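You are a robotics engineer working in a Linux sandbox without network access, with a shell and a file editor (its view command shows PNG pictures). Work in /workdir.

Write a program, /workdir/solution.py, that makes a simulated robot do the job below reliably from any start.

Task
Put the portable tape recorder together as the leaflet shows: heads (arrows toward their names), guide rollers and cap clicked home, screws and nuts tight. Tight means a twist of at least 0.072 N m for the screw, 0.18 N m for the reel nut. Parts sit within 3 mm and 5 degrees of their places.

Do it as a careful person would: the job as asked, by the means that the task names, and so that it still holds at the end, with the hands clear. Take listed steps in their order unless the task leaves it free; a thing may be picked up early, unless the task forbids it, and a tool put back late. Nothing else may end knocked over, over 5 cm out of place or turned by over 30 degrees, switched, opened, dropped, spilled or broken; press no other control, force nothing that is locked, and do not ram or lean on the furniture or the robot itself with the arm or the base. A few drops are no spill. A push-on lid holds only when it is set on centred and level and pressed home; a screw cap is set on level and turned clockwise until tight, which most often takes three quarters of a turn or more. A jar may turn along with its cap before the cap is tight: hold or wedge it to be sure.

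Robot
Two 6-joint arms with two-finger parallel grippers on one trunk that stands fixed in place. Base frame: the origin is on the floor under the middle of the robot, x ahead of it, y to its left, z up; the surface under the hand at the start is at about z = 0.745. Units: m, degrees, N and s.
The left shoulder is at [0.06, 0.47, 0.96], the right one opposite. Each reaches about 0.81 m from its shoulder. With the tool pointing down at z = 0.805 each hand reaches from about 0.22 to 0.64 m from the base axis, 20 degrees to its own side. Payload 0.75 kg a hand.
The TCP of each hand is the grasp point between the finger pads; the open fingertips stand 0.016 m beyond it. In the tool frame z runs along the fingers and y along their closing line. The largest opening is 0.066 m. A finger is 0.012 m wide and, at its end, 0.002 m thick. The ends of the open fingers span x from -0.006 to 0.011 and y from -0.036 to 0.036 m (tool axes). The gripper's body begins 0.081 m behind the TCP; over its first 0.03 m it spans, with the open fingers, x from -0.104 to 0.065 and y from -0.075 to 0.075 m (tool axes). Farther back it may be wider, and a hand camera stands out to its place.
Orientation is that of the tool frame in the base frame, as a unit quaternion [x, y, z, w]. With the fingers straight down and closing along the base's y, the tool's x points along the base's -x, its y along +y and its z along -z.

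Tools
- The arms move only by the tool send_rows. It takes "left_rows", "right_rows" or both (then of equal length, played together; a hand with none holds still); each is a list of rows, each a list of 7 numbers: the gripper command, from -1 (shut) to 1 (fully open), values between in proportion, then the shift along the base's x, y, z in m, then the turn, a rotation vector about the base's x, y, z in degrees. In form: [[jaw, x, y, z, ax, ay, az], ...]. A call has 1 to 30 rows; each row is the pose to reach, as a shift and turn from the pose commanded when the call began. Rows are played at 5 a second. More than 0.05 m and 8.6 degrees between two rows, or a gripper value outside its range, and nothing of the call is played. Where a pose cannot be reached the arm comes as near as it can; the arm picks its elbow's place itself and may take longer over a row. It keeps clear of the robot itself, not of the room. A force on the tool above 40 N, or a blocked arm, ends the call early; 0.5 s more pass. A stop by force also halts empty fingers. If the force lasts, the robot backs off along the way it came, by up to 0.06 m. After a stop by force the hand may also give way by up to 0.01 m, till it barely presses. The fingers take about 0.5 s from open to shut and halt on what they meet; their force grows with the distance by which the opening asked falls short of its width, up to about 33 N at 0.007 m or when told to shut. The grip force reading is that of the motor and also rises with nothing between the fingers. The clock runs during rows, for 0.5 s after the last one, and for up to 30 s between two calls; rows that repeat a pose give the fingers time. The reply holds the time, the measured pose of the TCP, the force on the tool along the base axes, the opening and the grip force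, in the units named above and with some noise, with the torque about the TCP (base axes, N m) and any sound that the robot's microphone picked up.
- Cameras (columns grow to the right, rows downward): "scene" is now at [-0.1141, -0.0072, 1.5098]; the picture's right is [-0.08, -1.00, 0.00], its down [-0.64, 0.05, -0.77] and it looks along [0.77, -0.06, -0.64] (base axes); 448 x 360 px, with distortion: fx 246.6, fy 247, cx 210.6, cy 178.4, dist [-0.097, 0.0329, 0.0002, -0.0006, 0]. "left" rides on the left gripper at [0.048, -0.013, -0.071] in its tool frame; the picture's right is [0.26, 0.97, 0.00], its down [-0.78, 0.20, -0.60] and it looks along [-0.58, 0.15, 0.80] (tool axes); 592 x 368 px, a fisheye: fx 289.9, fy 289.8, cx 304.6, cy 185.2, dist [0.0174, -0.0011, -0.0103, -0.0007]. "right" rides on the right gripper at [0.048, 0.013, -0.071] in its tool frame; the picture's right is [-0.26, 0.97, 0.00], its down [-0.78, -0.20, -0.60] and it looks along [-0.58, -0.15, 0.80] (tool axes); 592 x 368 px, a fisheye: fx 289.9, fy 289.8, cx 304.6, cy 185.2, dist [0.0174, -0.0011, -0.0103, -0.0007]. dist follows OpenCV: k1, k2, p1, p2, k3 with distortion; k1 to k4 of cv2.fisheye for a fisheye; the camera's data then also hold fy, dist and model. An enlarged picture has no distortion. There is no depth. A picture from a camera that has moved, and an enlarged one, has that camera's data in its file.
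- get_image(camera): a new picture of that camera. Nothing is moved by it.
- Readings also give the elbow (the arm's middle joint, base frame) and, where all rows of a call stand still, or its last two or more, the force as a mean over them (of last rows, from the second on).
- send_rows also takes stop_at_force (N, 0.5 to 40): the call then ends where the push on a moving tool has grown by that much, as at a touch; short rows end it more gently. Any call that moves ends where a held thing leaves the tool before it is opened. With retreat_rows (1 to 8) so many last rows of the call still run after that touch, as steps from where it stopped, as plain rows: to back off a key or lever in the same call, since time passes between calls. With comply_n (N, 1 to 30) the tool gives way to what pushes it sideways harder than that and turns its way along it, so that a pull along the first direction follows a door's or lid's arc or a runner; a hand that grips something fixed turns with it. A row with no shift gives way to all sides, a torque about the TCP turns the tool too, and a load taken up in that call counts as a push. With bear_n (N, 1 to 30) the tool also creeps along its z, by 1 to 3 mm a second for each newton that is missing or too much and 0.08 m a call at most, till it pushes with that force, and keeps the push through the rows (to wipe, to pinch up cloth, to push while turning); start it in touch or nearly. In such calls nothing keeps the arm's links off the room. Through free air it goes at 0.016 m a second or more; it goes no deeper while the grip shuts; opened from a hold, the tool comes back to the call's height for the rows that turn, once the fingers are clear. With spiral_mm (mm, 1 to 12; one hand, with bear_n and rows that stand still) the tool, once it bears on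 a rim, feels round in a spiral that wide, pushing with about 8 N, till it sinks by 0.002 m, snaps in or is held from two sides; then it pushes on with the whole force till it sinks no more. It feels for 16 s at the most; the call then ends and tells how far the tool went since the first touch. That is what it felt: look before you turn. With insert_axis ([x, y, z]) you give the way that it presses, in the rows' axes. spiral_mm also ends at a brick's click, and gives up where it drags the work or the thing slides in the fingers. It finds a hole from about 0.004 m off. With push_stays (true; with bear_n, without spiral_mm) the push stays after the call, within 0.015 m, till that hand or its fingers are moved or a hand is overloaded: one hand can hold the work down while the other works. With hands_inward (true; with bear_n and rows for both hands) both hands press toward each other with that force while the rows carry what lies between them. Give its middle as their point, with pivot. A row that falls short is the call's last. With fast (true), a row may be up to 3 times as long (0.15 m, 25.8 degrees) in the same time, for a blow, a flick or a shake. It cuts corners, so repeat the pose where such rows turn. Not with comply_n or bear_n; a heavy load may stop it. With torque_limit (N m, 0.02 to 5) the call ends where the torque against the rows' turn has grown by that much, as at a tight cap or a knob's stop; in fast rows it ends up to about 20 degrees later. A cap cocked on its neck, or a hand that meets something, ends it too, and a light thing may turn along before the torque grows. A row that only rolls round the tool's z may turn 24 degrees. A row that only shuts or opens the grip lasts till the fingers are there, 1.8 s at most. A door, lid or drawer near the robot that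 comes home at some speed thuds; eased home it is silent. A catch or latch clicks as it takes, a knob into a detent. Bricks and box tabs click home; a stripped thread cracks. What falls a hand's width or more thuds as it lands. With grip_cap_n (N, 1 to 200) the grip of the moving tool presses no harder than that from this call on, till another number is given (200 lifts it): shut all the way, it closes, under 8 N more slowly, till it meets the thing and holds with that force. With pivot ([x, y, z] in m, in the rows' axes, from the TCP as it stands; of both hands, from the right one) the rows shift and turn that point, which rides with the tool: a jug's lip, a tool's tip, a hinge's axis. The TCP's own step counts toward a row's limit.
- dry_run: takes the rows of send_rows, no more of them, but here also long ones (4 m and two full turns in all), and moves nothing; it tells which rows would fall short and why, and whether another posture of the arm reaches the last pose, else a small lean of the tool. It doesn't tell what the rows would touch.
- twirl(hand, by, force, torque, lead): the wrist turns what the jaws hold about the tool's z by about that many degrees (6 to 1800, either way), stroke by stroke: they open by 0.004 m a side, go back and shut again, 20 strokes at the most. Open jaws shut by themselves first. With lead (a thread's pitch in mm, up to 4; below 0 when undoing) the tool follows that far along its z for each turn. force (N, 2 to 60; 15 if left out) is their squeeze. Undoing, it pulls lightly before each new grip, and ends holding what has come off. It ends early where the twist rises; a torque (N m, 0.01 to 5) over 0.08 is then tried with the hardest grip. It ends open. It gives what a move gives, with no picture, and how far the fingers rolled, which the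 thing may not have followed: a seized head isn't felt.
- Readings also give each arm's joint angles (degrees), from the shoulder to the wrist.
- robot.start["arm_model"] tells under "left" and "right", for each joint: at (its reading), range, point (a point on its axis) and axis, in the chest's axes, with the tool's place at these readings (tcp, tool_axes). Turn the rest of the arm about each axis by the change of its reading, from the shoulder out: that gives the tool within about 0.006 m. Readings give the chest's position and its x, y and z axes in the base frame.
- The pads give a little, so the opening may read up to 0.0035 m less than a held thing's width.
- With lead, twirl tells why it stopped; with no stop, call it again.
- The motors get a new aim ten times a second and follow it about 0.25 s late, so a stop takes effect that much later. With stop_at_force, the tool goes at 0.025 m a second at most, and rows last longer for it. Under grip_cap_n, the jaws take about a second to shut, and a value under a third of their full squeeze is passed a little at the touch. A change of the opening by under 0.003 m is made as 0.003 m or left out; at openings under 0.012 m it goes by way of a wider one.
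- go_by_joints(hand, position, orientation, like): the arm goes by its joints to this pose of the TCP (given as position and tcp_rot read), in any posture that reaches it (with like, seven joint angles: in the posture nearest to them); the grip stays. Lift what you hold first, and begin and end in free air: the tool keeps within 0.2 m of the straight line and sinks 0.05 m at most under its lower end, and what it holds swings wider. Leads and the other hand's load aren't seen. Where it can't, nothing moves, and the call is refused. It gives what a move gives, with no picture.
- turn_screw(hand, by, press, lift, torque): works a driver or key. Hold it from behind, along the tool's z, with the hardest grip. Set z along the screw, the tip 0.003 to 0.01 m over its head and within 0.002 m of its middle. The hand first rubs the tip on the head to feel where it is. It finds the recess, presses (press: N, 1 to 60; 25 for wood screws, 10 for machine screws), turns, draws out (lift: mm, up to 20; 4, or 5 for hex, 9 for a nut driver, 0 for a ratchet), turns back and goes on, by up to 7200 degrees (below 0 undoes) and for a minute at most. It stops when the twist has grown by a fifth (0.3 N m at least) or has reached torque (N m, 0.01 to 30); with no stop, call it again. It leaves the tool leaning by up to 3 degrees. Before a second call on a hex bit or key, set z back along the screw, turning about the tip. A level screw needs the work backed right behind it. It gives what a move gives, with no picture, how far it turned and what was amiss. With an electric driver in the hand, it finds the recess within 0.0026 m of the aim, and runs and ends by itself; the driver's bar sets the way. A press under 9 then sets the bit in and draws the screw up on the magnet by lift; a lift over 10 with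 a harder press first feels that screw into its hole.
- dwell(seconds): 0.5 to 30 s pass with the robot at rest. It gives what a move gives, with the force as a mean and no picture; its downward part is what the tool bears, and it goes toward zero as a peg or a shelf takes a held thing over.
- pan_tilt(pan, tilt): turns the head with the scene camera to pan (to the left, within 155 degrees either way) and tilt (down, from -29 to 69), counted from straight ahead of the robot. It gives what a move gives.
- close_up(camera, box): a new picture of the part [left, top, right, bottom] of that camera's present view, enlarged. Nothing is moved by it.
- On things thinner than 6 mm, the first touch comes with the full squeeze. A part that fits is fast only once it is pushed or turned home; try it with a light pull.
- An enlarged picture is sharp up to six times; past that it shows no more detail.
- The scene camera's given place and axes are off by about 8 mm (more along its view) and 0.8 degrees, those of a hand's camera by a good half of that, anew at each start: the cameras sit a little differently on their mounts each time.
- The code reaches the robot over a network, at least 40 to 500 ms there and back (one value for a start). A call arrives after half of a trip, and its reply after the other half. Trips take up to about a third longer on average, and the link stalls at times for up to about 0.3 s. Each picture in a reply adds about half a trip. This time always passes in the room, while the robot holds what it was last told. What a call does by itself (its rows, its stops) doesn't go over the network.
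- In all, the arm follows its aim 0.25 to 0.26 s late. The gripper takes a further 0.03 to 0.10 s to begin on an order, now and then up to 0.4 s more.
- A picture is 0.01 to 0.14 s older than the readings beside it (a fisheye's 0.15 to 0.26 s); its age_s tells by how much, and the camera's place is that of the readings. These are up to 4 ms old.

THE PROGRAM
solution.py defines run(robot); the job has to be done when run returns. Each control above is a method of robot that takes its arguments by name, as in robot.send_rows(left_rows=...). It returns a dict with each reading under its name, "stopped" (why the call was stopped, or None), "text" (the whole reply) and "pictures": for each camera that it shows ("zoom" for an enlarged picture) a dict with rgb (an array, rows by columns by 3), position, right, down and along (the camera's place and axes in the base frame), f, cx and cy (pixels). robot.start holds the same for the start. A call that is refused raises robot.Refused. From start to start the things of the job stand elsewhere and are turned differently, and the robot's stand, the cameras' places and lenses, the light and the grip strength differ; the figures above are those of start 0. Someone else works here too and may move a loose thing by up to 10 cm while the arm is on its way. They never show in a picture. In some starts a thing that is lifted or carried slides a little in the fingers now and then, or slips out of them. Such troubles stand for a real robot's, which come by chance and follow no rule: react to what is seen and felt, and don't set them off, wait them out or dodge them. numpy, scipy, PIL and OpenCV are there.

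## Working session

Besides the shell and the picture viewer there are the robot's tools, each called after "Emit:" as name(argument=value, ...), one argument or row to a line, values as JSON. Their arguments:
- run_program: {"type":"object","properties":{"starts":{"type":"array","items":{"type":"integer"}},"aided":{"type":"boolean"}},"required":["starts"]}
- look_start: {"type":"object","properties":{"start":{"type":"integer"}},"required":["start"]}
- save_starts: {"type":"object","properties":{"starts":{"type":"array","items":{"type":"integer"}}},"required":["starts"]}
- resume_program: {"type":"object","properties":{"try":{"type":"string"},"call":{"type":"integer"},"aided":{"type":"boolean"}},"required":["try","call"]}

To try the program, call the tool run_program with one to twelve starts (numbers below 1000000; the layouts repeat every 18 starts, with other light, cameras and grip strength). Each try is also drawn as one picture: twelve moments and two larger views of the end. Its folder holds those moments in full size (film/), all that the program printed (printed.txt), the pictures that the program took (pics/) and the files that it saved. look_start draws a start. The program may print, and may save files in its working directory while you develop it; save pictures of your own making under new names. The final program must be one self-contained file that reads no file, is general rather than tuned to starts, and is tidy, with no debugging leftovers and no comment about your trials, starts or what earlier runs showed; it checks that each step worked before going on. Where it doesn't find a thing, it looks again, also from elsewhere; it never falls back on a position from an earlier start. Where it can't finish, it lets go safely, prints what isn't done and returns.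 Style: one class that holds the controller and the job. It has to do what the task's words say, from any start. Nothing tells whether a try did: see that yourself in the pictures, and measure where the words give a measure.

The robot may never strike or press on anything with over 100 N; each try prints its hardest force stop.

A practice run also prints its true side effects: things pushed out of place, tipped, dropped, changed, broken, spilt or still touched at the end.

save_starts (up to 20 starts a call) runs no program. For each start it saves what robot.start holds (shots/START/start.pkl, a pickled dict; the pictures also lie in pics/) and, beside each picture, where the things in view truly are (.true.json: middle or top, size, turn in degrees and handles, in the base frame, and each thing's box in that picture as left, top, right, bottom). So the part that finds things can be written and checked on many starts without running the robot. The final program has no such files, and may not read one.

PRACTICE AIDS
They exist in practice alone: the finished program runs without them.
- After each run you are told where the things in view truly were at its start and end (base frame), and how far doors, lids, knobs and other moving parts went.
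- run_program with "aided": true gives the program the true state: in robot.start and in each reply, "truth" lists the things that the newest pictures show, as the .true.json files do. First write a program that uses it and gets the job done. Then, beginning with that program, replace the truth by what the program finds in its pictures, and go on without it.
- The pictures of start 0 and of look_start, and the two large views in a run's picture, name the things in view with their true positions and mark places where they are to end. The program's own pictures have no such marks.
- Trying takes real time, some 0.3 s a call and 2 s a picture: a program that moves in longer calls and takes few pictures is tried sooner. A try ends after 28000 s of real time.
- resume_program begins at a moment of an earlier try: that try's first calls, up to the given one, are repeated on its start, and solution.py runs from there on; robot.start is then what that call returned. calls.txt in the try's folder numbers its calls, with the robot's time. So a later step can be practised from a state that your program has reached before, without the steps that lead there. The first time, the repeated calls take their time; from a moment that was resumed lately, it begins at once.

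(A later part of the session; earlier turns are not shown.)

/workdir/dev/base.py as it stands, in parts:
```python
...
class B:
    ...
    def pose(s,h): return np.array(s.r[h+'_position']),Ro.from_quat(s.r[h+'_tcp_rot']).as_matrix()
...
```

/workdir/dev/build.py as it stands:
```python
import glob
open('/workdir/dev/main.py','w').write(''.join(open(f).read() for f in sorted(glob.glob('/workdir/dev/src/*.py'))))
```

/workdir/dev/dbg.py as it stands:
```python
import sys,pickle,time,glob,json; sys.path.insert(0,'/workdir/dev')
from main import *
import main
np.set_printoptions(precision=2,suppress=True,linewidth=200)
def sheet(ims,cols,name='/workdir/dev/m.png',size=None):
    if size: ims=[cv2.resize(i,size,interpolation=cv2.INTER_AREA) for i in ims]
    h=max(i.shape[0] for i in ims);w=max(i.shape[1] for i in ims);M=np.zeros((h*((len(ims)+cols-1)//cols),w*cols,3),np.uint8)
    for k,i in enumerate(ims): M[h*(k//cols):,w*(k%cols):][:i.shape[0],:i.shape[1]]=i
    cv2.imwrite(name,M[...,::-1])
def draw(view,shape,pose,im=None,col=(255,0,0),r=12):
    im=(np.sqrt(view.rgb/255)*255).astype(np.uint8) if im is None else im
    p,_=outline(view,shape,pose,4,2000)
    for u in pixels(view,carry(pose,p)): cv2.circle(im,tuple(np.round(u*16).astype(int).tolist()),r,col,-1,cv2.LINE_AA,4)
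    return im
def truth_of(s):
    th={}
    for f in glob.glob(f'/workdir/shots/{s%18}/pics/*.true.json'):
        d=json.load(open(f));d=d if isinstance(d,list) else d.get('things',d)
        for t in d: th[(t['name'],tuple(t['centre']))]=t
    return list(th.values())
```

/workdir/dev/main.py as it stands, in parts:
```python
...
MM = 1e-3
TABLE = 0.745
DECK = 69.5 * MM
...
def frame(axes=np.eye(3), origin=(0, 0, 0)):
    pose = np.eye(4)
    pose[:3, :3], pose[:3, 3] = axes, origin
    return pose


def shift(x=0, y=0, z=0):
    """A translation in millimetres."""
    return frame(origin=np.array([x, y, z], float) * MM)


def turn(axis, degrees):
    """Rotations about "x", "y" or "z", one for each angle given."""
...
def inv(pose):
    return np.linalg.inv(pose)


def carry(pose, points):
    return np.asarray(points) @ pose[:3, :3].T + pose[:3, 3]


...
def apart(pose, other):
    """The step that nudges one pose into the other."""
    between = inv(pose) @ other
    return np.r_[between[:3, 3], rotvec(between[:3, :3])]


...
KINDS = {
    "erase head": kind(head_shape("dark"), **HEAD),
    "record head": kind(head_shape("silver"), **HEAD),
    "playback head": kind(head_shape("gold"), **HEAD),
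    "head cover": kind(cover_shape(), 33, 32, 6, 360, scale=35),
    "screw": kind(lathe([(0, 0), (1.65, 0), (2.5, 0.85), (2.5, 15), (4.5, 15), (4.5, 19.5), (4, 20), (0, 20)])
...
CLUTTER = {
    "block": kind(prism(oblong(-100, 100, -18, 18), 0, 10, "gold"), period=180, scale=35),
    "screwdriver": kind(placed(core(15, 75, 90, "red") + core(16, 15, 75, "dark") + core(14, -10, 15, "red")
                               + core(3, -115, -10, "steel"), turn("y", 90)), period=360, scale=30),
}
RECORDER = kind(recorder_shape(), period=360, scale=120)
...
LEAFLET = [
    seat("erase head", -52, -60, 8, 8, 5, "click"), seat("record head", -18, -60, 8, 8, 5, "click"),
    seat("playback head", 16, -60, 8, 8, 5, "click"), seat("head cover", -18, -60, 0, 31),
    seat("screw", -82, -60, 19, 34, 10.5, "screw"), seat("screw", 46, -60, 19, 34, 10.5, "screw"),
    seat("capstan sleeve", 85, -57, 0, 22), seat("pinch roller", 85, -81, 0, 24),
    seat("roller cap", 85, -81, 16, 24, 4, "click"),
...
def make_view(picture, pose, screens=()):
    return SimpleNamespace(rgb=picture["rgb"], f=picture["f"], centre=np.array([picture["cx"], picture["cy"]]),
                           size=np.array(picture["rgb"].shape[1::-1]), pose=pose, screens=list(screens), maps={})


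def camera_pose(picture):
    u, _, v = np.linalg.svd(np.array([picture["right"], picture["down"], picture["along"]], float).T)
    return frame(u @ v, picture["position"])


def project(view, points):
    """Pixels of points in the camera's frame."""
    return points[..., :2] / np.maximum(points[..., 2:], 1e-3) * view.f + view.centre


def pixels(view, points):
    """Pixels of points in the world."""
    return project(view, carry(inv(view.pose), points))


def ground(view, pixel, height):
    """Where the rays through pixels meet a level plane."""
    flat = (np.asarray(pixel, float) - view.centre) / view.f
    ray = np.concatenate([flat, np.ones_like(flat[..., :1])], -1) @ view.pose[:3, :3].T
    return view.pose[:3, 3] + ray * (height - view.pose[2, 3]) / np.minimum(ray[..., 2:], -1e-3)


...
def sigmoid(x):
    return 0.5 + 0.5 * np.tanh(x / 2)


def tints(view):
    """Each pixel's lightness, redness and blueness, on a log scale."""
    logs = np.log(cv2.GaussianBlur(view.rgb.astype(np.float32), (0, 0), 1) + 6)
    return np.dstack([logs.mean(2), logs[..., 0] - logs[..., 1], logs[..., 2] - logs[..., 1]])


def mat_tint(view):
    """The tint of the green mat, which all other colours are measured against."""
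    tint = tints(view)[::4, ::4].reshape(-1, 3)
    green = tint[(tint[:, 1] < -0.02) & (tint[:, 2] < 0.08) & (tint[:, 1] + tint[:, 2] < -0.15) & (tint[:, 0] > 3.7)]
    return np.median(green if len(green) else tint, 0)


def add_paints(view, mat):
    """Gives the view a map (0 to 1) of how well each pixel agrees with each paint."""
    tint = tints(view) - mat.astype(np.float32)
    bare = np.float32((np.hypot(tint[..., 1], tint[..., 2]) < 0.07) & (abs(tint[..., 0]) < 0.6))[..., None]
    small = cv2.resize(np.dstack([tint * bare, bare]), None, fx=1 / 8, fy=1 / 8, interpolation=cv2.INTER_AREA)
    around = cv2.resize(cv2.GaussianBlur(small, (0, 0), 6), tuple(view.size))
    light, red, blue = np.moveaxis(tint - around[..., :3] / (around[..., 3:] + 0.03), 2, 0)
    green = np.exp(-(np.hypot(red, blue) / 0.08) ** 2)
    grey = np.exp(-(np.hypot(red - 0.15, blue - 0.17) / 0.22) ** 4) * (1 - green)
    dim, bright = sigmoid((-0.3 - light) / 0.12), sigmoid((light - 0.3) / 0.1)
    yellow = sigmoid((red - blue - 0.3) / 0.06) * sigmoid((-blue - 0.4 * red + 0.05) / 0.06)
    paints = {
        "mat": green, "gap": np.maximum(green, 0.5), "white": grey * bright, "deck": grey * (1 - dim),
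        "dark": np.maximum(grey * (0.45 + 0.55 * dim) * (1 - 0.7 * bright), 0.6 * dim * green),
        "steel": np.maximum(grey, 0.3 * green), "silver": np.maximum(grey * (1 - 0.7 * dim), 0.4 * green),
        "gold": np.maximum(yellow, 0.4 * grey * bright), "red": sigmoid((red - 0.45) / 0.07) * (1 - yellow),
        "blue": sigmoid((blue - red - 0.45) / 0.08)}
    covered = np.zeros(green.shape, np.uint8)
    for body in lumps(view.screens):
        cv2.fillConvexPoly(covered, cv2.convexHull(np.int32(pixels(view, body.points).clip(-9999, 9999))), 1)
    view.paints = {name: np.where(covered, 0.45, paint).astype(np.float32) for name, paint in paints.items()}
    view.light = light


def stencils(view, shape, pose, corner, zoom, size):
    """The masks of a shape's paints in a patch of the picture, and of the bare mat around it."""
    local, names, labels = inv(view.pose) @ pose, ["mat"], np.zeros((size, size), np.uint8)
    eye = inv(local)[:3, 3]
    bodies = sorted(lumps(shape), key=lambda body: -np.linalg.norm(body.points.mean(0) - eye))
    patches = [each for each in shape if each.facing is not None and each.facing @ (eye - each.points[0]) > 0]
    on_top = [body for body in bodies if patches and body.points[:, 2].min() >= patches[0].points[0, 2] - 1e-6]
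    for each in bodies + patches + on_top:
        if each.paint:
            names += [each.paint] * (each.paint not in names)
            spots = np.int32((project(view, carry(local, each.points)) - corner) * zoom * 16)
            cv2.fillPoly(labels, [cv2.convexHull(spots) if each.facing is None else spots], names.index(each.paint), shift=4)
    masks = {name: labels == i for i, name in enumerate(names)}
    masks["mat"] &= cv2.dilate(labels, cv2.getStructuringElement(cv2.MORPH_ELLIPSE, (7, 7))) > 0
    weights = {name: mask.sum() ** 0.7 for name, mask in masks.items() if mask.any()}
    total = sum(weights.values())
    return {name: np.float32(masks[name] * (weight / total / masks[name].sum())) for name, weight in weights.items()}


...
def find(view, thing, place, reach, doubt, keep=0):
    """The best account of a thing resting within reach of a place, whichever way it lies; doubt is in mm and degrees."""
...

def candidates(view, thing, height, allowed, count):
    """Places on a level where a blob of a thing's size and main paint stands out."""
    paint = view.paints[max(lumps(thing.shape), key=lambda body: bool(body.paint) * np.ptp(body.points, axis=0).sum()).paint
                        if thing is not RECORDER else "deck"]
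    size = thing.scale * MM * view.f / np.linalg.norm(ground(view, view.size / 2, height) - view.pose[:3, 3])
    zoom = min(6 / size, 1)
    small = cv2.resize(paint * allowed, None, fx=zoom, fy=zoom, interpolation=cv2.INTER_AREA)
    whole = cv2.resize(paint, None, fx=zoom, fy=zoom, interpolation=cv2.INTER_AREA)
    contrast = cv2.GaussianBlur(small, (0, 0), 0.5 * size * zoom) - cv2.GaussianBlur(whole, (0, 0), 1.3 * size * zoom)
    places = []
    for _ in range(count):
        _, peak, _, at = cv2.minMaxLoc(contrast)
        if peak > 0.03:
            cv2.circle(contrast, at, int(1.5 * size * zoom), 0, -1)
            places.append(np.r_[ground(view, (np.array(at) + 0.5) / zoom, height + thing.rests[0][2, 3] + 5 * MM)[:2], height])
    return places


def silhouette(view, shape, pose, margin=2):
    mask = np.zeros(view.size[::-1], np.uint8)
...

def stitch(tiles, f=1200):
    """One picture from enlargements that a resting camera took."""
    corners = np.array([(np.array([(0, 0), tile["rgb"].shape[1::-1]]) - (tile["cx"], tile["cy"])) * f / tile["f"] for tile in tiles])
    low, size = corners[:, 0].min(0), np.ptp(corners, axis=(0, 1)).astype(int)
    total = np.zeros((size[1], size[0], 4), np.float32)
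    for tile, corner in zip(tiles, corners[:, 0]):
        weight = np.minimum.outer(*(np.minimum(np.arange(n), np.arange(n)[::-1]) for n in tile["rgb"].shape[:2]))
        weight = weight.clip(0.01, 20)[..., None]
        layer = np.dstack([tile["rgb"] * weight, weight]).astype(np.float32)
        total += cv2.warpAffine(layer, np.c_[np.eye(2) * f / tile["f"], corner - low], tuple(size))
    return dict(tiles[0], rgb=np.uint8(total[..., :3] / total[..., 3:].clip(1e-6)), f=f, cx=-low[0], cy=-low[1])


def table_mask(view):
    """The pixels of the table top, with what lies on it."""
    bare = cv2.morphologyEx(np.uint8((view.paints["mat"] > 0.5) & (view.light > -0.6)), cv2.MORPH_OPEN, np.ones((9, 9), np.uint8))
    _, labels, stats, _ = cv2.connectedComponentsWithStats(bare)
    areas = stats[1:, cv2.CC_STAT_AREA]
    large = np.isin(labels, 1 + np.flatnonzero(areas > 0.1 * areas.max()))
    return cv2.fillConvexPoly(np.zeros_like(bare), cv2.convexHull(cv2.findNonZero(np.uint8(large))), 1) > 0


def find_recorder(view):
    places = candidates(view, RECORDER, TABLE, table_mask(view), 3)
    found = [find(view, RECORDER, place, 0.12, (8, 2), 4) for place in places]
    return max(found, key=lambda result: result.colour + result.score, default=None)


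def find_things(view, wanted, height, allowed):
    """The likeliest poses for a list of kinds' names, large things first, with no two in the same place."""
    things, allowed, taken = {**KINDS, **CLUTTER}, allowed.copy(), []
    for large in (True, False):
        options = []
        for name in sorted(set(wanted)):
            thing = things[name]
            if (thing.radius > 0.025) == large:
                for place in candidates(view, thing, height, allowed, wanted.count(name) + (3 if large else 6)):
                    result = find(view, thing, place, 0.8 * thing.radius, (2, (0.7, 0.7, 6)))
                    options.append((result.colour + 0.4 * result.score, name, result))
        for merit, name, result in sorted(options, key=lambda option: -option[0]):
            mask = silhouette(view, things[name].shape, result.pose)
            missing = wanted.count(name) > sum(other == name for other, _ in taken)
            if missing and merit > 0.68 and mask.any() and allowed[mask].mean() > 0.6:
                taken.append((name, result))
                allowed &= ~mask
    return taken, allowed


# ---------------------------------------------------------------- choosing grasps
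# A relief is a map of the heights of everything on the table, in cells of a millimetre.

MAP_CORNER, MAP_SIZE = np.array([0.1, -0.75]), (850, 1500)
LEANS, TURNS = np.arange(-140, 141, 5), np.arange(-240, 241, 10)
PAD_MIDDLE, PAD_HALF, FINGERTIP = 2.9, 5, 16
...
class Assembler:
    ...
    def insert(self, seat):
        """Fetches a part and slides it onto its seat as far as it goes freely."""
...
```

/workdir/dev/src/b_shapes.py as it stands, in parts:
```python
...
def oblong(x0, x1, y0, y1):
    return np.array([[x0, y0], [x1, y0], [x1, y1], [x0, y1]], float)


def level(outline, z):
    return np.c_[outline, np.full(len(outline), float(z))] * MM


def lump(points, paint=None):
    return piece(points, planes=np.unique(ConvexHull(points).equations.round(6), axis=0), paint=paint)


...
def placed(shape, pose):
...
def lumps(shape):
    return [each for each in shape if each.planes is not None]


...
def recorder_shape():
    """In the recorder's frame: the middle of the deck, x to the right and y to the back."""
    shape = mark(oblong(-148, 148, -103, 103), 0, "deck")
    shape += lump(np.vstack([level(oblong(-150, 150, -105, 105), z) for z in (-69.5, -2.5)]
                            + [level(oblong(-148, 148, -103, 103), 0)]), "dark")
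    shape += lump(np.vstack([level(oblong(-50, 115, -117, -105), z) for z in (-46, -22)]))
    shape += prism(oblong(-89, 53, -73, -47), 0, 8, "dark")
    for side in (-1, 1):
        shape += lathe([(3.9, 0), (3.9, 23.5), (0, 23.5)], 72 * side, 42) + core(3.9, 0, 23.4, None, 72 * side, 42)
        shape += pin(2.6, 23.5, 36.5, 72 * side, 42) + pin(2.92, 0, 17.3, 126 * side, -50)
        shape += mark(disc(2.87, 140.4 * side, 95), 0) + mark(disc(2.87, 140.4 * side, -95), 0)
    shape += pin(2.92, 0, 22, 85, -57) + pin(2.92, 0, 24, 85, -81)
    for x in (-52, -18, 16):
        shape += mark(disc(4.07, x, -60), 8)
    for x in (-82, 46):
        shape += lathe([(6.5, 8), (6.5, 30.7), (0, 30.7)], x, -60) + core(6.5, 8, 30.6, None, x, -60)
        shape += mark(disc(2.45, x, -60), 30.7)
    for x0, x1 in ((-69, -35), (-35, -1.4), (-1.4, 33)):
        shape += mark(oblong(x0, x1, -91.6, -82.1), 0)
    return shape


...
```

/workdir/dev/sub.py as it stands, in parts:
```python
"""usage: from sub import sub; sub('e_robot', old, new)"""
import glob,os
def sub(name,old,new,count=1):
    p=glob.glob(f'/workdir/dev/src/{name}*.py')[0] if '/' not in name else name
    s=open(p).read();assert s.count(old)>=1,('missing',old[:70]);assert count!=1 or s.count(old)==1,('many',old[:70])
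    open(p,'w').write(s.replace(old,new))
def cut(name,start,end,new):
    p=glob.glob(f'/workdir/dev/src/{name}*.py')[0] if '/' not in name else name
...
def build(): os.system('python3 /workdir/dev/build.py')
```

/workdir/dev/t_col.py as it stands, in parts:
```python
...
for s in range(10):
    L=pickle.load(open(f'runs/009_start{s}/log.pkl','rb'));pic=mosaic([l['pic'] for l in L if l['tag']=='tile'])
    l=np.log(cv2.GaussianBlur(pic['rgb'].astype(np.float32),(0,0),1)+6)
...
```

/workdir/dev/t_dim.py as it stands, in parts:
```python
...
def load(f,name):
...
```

```bash
cd /workdir; grep -h "STROKE\|stroke\|INSPECT" runs/021_start18/log.txt runs/021_start23/log.txt runs/021_start0/log.txt runs/022*/log.txt runs/023*/log.txt | cut -c1-190 | head -90; tail -n 2 runs/021_start*/log.txt | grep end | awk '{print $1, $NF}'
```

```text
   141   INSPECT reel table 0.82 [0.18 0.16 0.87] yaw 68.45 tilt 0.22 truth [([0.0, -0.5, 0.7], -104.0, 0)]
   203   INSPECT empty reel 0.7 [0.1  0.69 0.54] yaw 129.64 tilt 0.22 truth [([0.0, -0.5, 0.4], -80.0, 0)]
   246   INSPECT reel nut 0.75 [0.16 0.5  5.51] yaw -150.97 tilt 0.29 truth []
   246 STROKE left -110 2.26 tilt 29.98
   252   INSPECT reel nut 0.66 [-0.71 -0.08  6.58] yaw -149.6 tilt 0.31 truth []
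   268   stroke 0 dz -1.14 Mtool [-0.    0.03  0.  ]
   273   INSPECT reel nut 0.69 [-1.2  -0.32  6.46] yaw -150.63 tilt 1.21 truth []
   284   stroke 1 dz -0.46 Mtool [ 0.01  0.05 -0.01]
   290   INSPECT reel nut 0.64 [-0.94 -0.76  6.52] yaw -147.51 tilt 3.4 truth []
   300   stroke 2 dz -0.38 Mtool [ 0.03  0.02 -0.01]
   305   INSPECT reel nut 0.61 [-0.78 -0.88  6.22] yaw -150.62 tilt 3.34 truth []
   320   stroke 3 dz -0.78 Mtool [-0.03  0.03 -0.06]
   325   INSPECT reel nut 0.65 [-0.72 -1.    5.96] yaw -148.78 tilt 2.85 truth []
   332   stroke 4 dz -0.24 Mtool [ 0.04  0.01 -0.03]
   338   INSPECT reel nut 0.65 [-0.7  -0.76  5.55] yaw -148.12 tilt 3.33 truth []
   352   stroke 5 dz -0.38 Mtool [ 0.01 -0.01 -0.  ]
   358   INSPECT reel nut 0.66 [-1.02 -0.91  5.39] yaw -148.05 tilt 2.9 truth []
   370   stroke 6 dz -0.37 Mtool [ 0.09  0.   -0.11]
   375   INSPECT reel nut 0.64 [-1.   -0.65  5.15] yaw -147.78 tilt 2.14 truth []
   385   stroke 7 dz -0.44 Mtool [-0.08 -0.02 -0.  ]
   391   INSPECT reel nut 0.64 [-0.82 -0.96  4.41] yaw -149.55 tilt 3.03 truth []
   405   stroke 8 dz -0.66 Mtool [-0.03 -0.01  0.04]
   410   INSPECT reel nut 0.67 [-0.53 -0.85  4.4 ] yaw -148.9 tilt 2.79 truth []
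   424   stroke 9 dz -0.34 Mtool [-0.05 -0.03  0.02]
   429   INSPECT reel nut 0.63 [-1.08 -0.91  4.2 ] yaw -149.24 tilt 3.18 truth []
   439   stroke 10 dz -0.65 Mtool [-0.06  0.01 -0.09]
   444   INSPECT reel nut 0.56 [-0.93 -0.52  3.91] yaw -150.25 tilt 2.9 truth []
   455   stroke 11 dz -0.55 Mtool [-0.05  0.01 -0.04]
   460   INSPECT reel nut 0.63 [-0.79 -0.7   3.57] yaw -148.71 tilt 2.86 truth []
   469   stroke 12 dz -0.44 Mtool [0.01 0.13 0.06]
   474   INSPECT reel nut 0.71 [-1.06 -0.34  2.79] yaw -150.74 tilt 0.98 truth []
   484   stroke 13 dz -0.37 Mtool [-0.05  0.   -0.28]
   489   INSPECT reel nut 0.64 [-0.93 -0.81  2.76] yaw -149.32 tilt 3.03 truth []
   496   INSPECT reel nut 0.65 [-0.33 -0.11  1.81] yaw -149.21 tilt 0.75 truth []
   477   INSPECT reel nut 0.68 [-0.26  0.25  1.97] yaw -150.88 tilt 0.61 truth []
   500 stroke 0 Mtool,Mz,lag6 [0.06 0.08 0.51 0.07 0.09 0.58] dz 2.52 gap 25.5
   510 stroke 1 Mtool,Mz,lag6 [ 0.06  0.04  0.81 -0.03  0.14  0.28] dz 2.38 gap 25.8
   515   INSPECT reel nut 0.65 [ 0.13 -0.43  2.08] yaw -151.53 tilt 2.49 truth []
   522 stroke 2 Mtool,Mz,lag6 [0.01 0.1  0.84 0.04 0.08 0.17] dz 1.71 gap 25.8
   532 stroke 3 Mtool,Mz,lag6 [0.05 0.05 0.36 0.11 0.09 0.36] dz 1.5 gap 25.2
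   537   INSPECT reel nut 0.66 [-0.01 -0.64  1.57] yaw -150.82 tilt 2.31 truth []
   544 stroke 4 Mtool,Mz,lag6 [-0.    0.08  1.22 -0.08  0.12  0.35] dz 1.64 gap 25.8
   557 stroke 5 Mtool,Mz,lag6 [ 0.08  0.03  0.29 -0.18  0.27  0.68] dz -0.86 gap 25.8
   562   INSPECT reel nut 0.64 [-0.05  0.14  0.85] yaw -150.56 tilt 2.03 truth []
   569 stroke 6 Mtool,Mz,lag6 [-0.27  0.27  1.16 -0.25  0.33  1.22] dz -0.55 gap 25.5
   580 stroke 7 Mtool,Mz,lag6 [-0.35  0.5   1.32 -0.24  0.38  0.52] dz -1.0 gap 25.5
   585   INSPECT reel nut 0.67 [-0.1  -0.26  1.04] yaw -150.43 tilt 2.36 truth []
   591 stroke 8 Mtool,Mz,lag6 [-0.28  0.45  1.26 -0.22  0.34  1.06] dz 0.19 gap 25.5
   601 stroke 9 Mtool,Mz,lag6 [-0.33  0.5   0.81 -0.21  0.33  1.  ] dz -0.51 gap 25.5
   606   INSPECT reel nut 0.63 [ 0.07 -0.31  1.13] yaw -151.16 tilt 2.7 truth []
   614 stroke 10 Mtool,Mz,lag6 [-0.3   0.45  1.19 -0.1   0.23  0.67] dz -1.77 gap 25.5
   624 stroke 11 Mtool,Mz,lag6 [-0.24  0.42  0.96 -0.17  0.29  0.54] dz -1.04 gap 25.5
   629   INSPECT reel nut 0.67 [-0.1  -0.51  0.97] yaw -150.55 tilt 2.64 truth []
   636 stroke 12 Mtool,Mz,lag6 [-0.23  0.39  1.3  -0.17  0.25  0.4 ] dz -0.81 gap 25.5
   646 stroke 13 Mtool,Mz,lag6 [-0.21  0.36  1.22 -0.19  0.25  0.78] dz -0.61 gap 25.5
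   651   INSPECT reel nut 0.68 [ 0.02 -0.49  1.03] yaw -147.95 tilt 2.41 truth []
   658 stroke 14 Mtool,Mz,lag6 [-0.26  0.37  1.45 -0.08  0.18  0.88] dz -0.5 gap 25.5
   667   INSPECT reel nut 0.66 [-0.02 -0.02  0.27] yaw -147.23 tilt 0.3 truth []
   454   INSPECT screw 0.4 [0.17 0.06 1.48] yaw 110.71 tilt 1.6 truth [([-0.1, -0.4, 1.5], -6.0, 0)]
   486 stroke 0 Mtool,Mz,lag6 [ 0.06  0.04  0.64 -0.1   0.1   0.52] dz 3.17 gap 8.0
   511 stroke 1 Mtool,Mz,lag6 [-0.01  0.07  1.15 -0.07  0.09  0.72] dz 3.16 gap 7.6
   516   INSPECT screw 0.42 [0.13 0.07 1.78] yaw 110.52 tilt 0.79 truth [([-0.1, -0.4, 0.5], 153.0, 0)]
   537 stroke 2 Mtool,Mz,lag6 [-0.03  0.12  0.75  0.02  0.17  0.2 ] dz 2.59 gap 8.0
496 45.8
282 35.27
391 36.37
293 32.68
215 31.52
90 29.62
482 40.88
609 50.33grep: runs/021_start18/log.txt: No such file or directory
grep: runs/021_start0/log.txt: No such file or directory
```

```bash
cd /workdir; cat > /tmp/e.py <<'E'
import sys;sys.path.insert(0,'/workdir/dev')
from sub import *
cut('c_vision','def mat_tint','def stencils','''def mat_tint(view):
    """The tint of the green mat, which all other colours are measured against; None if too little of it shows."""
    tint = tints(view)[::4, ::4].reshape(-1, 3)
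    green = (tint[:, 1] < -0.02) & (tint[:, 2] < 0.08) & (tint[:, 1] + tint[:, 2] < -0.15) & (tint[:, 0] > 3.7)
    return np.median(tint[green], 0) if green.mean() > 0.1 else None


def silhouette(view, shape, margin=0):
    """The pixels that a shape in the world covers."""
    mask = np.zeros(view.size[::-1], np.uint8)
    for body in lumps(shape):
        points = carry(inv(view.pose), body.points)
        if points[:, 2].max() > 0.01:
            points[:, 2] = points[:, 2].clip(0.01)
            cv2.fillConvexPoly(mask, cv2.convexHull(np.int32(project(view, points))), 1)
    return cv2.dilate(mask, np.ones((2 * margin + 1,) * 2, np.uint8)) > 0


def add_paints(view, mat, deck=None):
    """Gives the view a map (0 to 1) of how well each pixel agrees with each paint, and a mask of what is not bare
    ground. The ground is the mat and, where a mask of it is given, the deck."""
    tint = tints(view) - mat.astype(np.float32)
    near = np.float32((np.hypot(tint[..., 1], tint[..., 2]) < 0.07) & (abs(tint[..., 0]) < 0.6))[..., None]
    small = cv2.GaussianBlur(cv2.resize(np.dstack([tint * near, near]), None, fx=1 / 8, fy=1 / 8, interpolation=cv2.INTER_AREA), (0, 0), 6)
    tint -= cv2.resize(small[..., :3] / (small[..., 3:] + 0.03), tuple(view.size))
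    light, red, blue = np.moveaxis(tint, 2, 0)
    green = np.exp(-(np.hypot(red, blue) / 0.08) ** 2)
    bare = np.minimum(green, sigmoid((0.35 - light) / 0.08) * sigmoid((light + 1.1) / 0.1))
    if deck is not None and deck.any():
        away = (tint[deck] - np.median(tint[deck], 0)) / (0.2, 0.06, 0.06)
        bare[deck] = green[deck] = np.exp(-(away ** 2).sum(1))
    grey = np.exp(-(np.hypot(red - 0.15, blue - 0.17) / 0.22) ** 4) * (1 - bare)
    dim, bright = sigmoid((-0.3 - light) / 0.12), sigmoid((light - 0.3) / 0.1)
    yellow = sigmoid((red - blue - 0.3) / 0.06) * sigmoid((-blue - 0.4 * red + 0.05) / 0.06)
    view.paints = {
        "ground": green, "gap": np.maximum(green, 0.5), "white": grey * bright, "deck": grey * (1 - dim),
        "dark": np.maximum(grey * (0.45 + 0.55 * dim) * (1 - 0.7 * bright), 0.6 * dim * green),
        "steel": np.maximum(grey, 0.3 * green), "silver": np.maximum(grey * (1 - 0.7 * dim), 0.4 * green),
        "gold": np.maximum(yellow, 0.4 * grey * bright), "red": sigmoid((red - 0.45) / 0.07) * (1 - yellow),
        "blue": sigmoid((blue - red - 0.45) / 0.08)}
    view.stuff, view.lit_mat = cv2.GaussianBlur(bare, (0, 0), 1.2) < 0.45, (green > 0.5) & (light > -0.6)
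    blank(view, silhouette(view, view.screens))


def blank(view, mask):
    """Takes pixels that are accounted for out of the search."""
    view.stuff &= ~mask
    for name, paint in view.paints.items():
        paint[mask] = 0.7 if name == "ground" else 0.35


''')
sub('c_vision','["mat"], np.zeros((size','["ground"], np.zeros((size')
sub('c_vision','masks["mat"] &=','masks["ground"] &=')
sub('c_vision','and of the bare mat around it','and of the bare ground around it')
cut('c_vision','def candidates','def stitch','''def candidates(view, thing, height, allowed, count):
    """Places on a level where a blob of a thing's size and main paint stands out."""
    paint = view.paints[max(lumps(thing.shape), key=lambda body: bool(body.paint) * np.ptp(body.points, axis=0).sum()).paint
                        if thing is not RECORDER else "deck"]
    size = thing.scale * MM * view.f / np.linalg.norm(ground(view, view.size / 2, height) - view.pose[:3, 3])
    zoom = min(6 / size, 1)
    inside, around = (cv2.resize(each, None, fx=zoom, fy=zoom, interpolation=cv2.INTER_AREA)
                      for each in (paint * (allowed & view.stuff), np.float32(view.stuff)))
    contrast = cv2.GaussianBlur(inside, (0, 0), 0.6 * size * zoom) - 0.8 * cv2.GaussianBlur(around, (0, 0), 1.5 * size * zoom)
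    places = []
    for _ in range(count):
        _, peak, _, at = cv2.minMaxLoc(contrast)
        if peak > 0.03:
            cv2.circle(contrast, at, int(1.5 * size * zoom), 0, -1)
            places.append(np.r_[ground(view, (np.array(at) + 0.5) / zoom, height + thing.rests[0][2, 3] + 5 * MM)[:2], height])
    return places


''')
cut('c_vision','def table_mask',None,'''def table_mask(view):
    """The pixels of the table top, with what lies on it."""
    bare = cv2.morphologyEx(np.uint8(view.lit_mat), cv2.MORPH_OPEN, np.ones((9, 9), np.uint8))
    _, labels, stats, _ = cv2.connectedComponentsWithStats(bare)
    areas = stats[1:, cv2.CC_STAT_AREA]
    large = np.isin(labels, 1 + np.flatnonzero(areas > 0.1 * areas.max()))
    return cv2.fillConvexPoly(np.zeros_like(bare), cv2.convexHull(cv2.findNonZero(np.uint8(large))), 1) > 0


def find_recorder(view):
    places = candidates(view, RECORDER, TABLE, table_mask(view), 4)
    found = [find(view, RECORDER, place, 0.12, (8, 2), 4) for place in places]
    return max(found, key=lambda result: result.colour + result.score, default=None)


def find_things(view, wanted, height, allowed, refuted=()):
    """The likeliest poses for a list of kinds' names. Large things and clear cases are settled first, and blanked."""
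    things, missing, taken, tried = {**KINDS, **CLUTTER}, list(wanted), [], {}
    for large, least in ((True, 1.05), (True, 0.85), (False, 1.15), (False, 1.0), (False, 0.8)):
        options = []
        _, blobs, stats, _ = cv2.connectedComponentsWithStats(np.uint8(view.stuff))
        for name in sorted(set(missing)):
            thing = things[name]
            places = candidates(view, thing, height, allowed, missing.count(name) + 4) if (thing.radius > 0.025) == large else []
            for place in places:
                key = (name, *(place / 0.003).round())
                if key not in tried:
                    tried[key] = find(view, thing, place, 0.8 * thing.radius, ((2, 2, 1), (0.4, 0.4, 6)))
                result = tried[key]
                mask = silhouette(view, placed(lumps(thing.shape), result.pose), 3)
                labels, counts = np.unique(blobs[mask & view.stuff], return_counts=True)
                share = counts.sum() / max(stats[labels, cv2.CC_STAT_AREA].sum(), 1)
                doubted = sum(other == name and np.linalg.norm(spot - result.pose[:3, 3]) < thing.radius for other, spot in refuted)
                options.append((result.colour + 0.4 * result.score + 0.25 * share - 0.15 * doubted, name, result, mask))
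        for merit, name, result, mask in sorted(options, key=lambda option: -option[0]):
            if name in missing and merit > least and (view.stuff & allowed)[mask].sum() > 0.2 * mask.sum():
                result.merit = merit
                missing.remove(name)
                taken.append((name, result))
                blank(view, mask)
    return taken
''')
sub('b_shapes','''    for x0, x1 in ((-69, -35)''','''    shape += lump(np.vstack([level(oblong(-70, 34, -93, -81), z) for z in (-1, 0.05)]))
    for x0, x1 in ((-69, -35)''')
build()
E
python3 /tmp/e.py
cat > dev/t_surv.py <<'E'
from dbg import *
import resource
ims=[]
for s in map(int,sys.argv[1:]):
    L=pickle.load(open(f'runs/009_start{s}/log.pkl','rb'));pic=stitch([l['pic'] for l in L if l['tag']=='tile']);t0=time.time();del L
    v=make_view(pic,camera_pose(pic));add_paints(v,mat_tint(v));r=find_recorder(v);T=truth_of(s)
    t=[t for t in T if 'tape' in t['name']][0];R=frame(origin=[*t['centre'][:2],TABLE+DECK])@turn('z',t['yaw'])@shift(0,5.5)
    print(s,'rec',round(r.colour,2),round(r.score,2),apart(R,r.pose)*[1e3,1e3,1e3,57,57,57],round(time.time()-t0,1))
    v.pose=R@inv(r.pose)@v.pose;im=draw(v,RECORDER.shape,R);table=table_mask(v);blank(v,silhouette(v,placed(lumps(RECORDER.shape),R),3))
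    found=find_things(v,[x.name for x in LEAFLET]+list(CLUTTER),TABLE,table)
    out=[]
    for n,f in found:
        k={**KINDS,**CLUTTER}[n];c=carry(f.pose,k.middle);e=min([np.linalg.norm(c[:2]-t['centre'][:2])*1e3 for t in T if t['name']==n],default=-1)
        out.append(f"{''.join(w[:2] for w in n.split())}:{f.merit:.2f}/{e:.0f}");draw(v,k.shape,f.pose,im);cv2.putText(im,n[:6],tuple(np.int32(pixels(v,c)+(15,-15)).tolist()),0,.6,(255,255,0),2)
    im[v.stuff&table]=im[v.stuff&table]//2+np.uint8((0,0,120))
    print('  ',len(found),' '.join(out),round(time.time()-t0,1),resource.getrusage(0).ru_maxrss//1000);cv2.imwrite(f'/tmp/s{s}.png',im[...,::-1])
E
export OMP_NUM_THREADS=1; (python3 dev/t_surv.py 0 1 2 3 4 > /tmp/a.txt 2>&1 &) ; python3 dev/t_surv.py 5 6 7 8 9 > /tmp/b.txt 2>&1; sleep 10; cat /tmp/a.txt /tmp/b.txt
```

```text
5 rec 0.77 0.84 [-5.94 -6.03 -2.07 -0.02  0.24  0.29] 4.5
   18 bl:1.41/-1 reta:1.41/1 emre:1.36/0 emre:1.34/1 reta:1.34/2 heco:1.08/1 sc:0.95/-1 piro:1.38/0 renu:1.34/-1 roca:1.32/1 casl:1.27/1 plhe:1.25/2 guro:1.18/2 erhe:1.09/3 rehe:0.97/179 renu:0.95/-1 sc:0.94/320 sc:0.89/334 73.2 294
6 rec 0.7 0.84 [-17.22   4.15  -2.06   0.05   0.64   0.3 ] 4.0
   17 reta:1.42/1 emre:1.37/0 bl:1.34/-1 reta:1.33/1 emre:1.33/1 heco:1.17/1 sc:0.90/-1 renu:1.31/-1 renu:1.28/-1 casl:1.24/1 guro:1.20/1 roca:1.11/1 guro:1.10/1 plhe:1.04/1 sc:0.93/219 rehe:0.92/10 sc:0.87/166 65.6 309
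7 rec 0.77 0.89 [ 16.32 -11.61  -1.46  -0.43   0.18  -0.63] 7.6
   18 reta:1.49/0 bl:1.47/-1 reta:1.40/1 emre:1.39/1 heco:1.20/1 emre:1.34/1 sc:0.98/-1 renu:1.38/-1 roca:1.36/1 renu:1.33/-1 erhe:1.32/1 guro:1.27/1 casl:1.27/1 guro:1.17/0 sc:1.32/1 sc:1.06/169 plhe:1.00/0 rehe:0.87/380 68.4 309
8 rec 0.74 0.86 [-2.03  4.57 -2.79  0.16  0.28  1.05] 4.5
   17 reta:1.46/1 bl:1.44/-1 emre:1.40/2 emre:1.40/2 reta:1.35/2 heco:1.29/1 sc:0.93/-1 renu:1.37/-1 roca:1.36/2 plhe:1.33/1 piro:1.33/2 renu:1.31/-1 casl:1.30/1 guro:1.20/1 guro:1.18/2 erhe:1.14/5 rehe:1.25/2 57.9 309
9 rec 0.73 0.86 [  2.29 -11.82  -0.79  -0.37  -0.5    0.94] 3.2
   17 reta:1.45/3 bl:1.45/-1 reta:1.38/2 emre:1.38/3 emre:1.37/2 heco:1.25/3 sc:0.94/-1 piro:1.37/3 roca:1.35/2 renu:1.33/-1 renu:1.32/-1 plhe:1.31/2 casl:1.30/2 guro:1.27/2 erhe:1.23/3 guro:1.16/4 rehe:1.15/7 58.1 309
```

```bash
cd /workdir; sleep 20; cat /tmp/a.txt; python3 - <<'E'
import cv2,numpy as np
ims=[cv2.imread(f'/tmp/s{s}.png') for s in (5,6,7)]
ims=[cv2.resize(i,(1700,int(i.shape[0]*1700/i.shape[1]))) for i in ims]
cv2.imwrite('/tmp/m.png',np.vstack(ims))
E
```

```text
0 rec 0.75 0.86 [ 6.25  7.72 21.72  0.75 -0.7  -0.64] 4.6
   17 bl:1.52/-1 reta:1.45/2 reta:1.42/2 emre:1.37/3 emre:1.35/2 heco:1.18/1 sc:0.97/-1 plhe:1.35/2 roca:1.35/2 renu:1.34/-1 renu:1.32/-1 guro:1.31/3 casl:1.24/4 guro:1.24/1 rehe:1.20/3 sc:0.88/95 sc:0.87/510 65.6 293
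1 rec 0.76 0.81 [-13.3   -4.55 -32.32  -1.1    0.93   0.7 ] 10.5
   18 bl:1.51/-1 reta:1.43/1 emre:1.39/2 reta:1.37/4 heco:1.27/3 sc:0.95/-1 renu:1.39/-1 renu:1.37/-1 roca:1.35/2 piro:1.32/3 plhe:1.30/3 casl:1.28/2 guro:1.23/3 guro:1.20/0 erhe:1.14/2 sc:0.95/113 sc:0.95/101 rehe:0.86/583 71.1 293
2 rec 0.75 0.8 [ 2.2  -1.07 -2.62 -0.18 -0.02  0.88] 12.2
   19 bl:1.42/-1 reta:1.39/1 reta:1.39/0 emre:1.35/1 emre:1.34/1 heco:1.06/1 sc:0.93/-1 renu:1.34/1 plhe:1.34/1 roca:1.34/0 renu:1.32/697 piro:1.30/1 guro:1.24/0 guro:1.20/0 erhe:1.19/1 casl:1.18/-1 sc:1.21/1 sc:1.00/139 rehe:0.85/333 72.5 295
3 rec 0.75 0.87 [ 7.96 -3.14 -2.23 -0.53  0.13 -0.93] 6.2
   15 bl:1.43/-1 reta:1.41/3 emre:1.39/3 reta:1.26/2 heco:1.17/1 renu:1.38/-1 renu:1.36/-1 roca:1.34/3 casl:1.27/2 guro:1.21/1 guro:1.20/3 rehe:1.22/2 sc:0.90/222 plhe:0.89/2 sc:0.86/573 60.3 295
4 rec 0.82 0.8 [ 8.77  6.44  2.01 -0.41 -0.51  0.12] 3.2
   14 reta:1.45/2 bl:1.44/-1 reta:1.41/1 emre:1.36/1 emre:1.36/0 roca:1.38/1 renu:1.37/2 renu:1.33/622 plhe:1.32/1 guro:1.28/1 casl:1.20/0 guro:1.14/3 piro:1.11/359 sc:0.86/439 68.8 295
```

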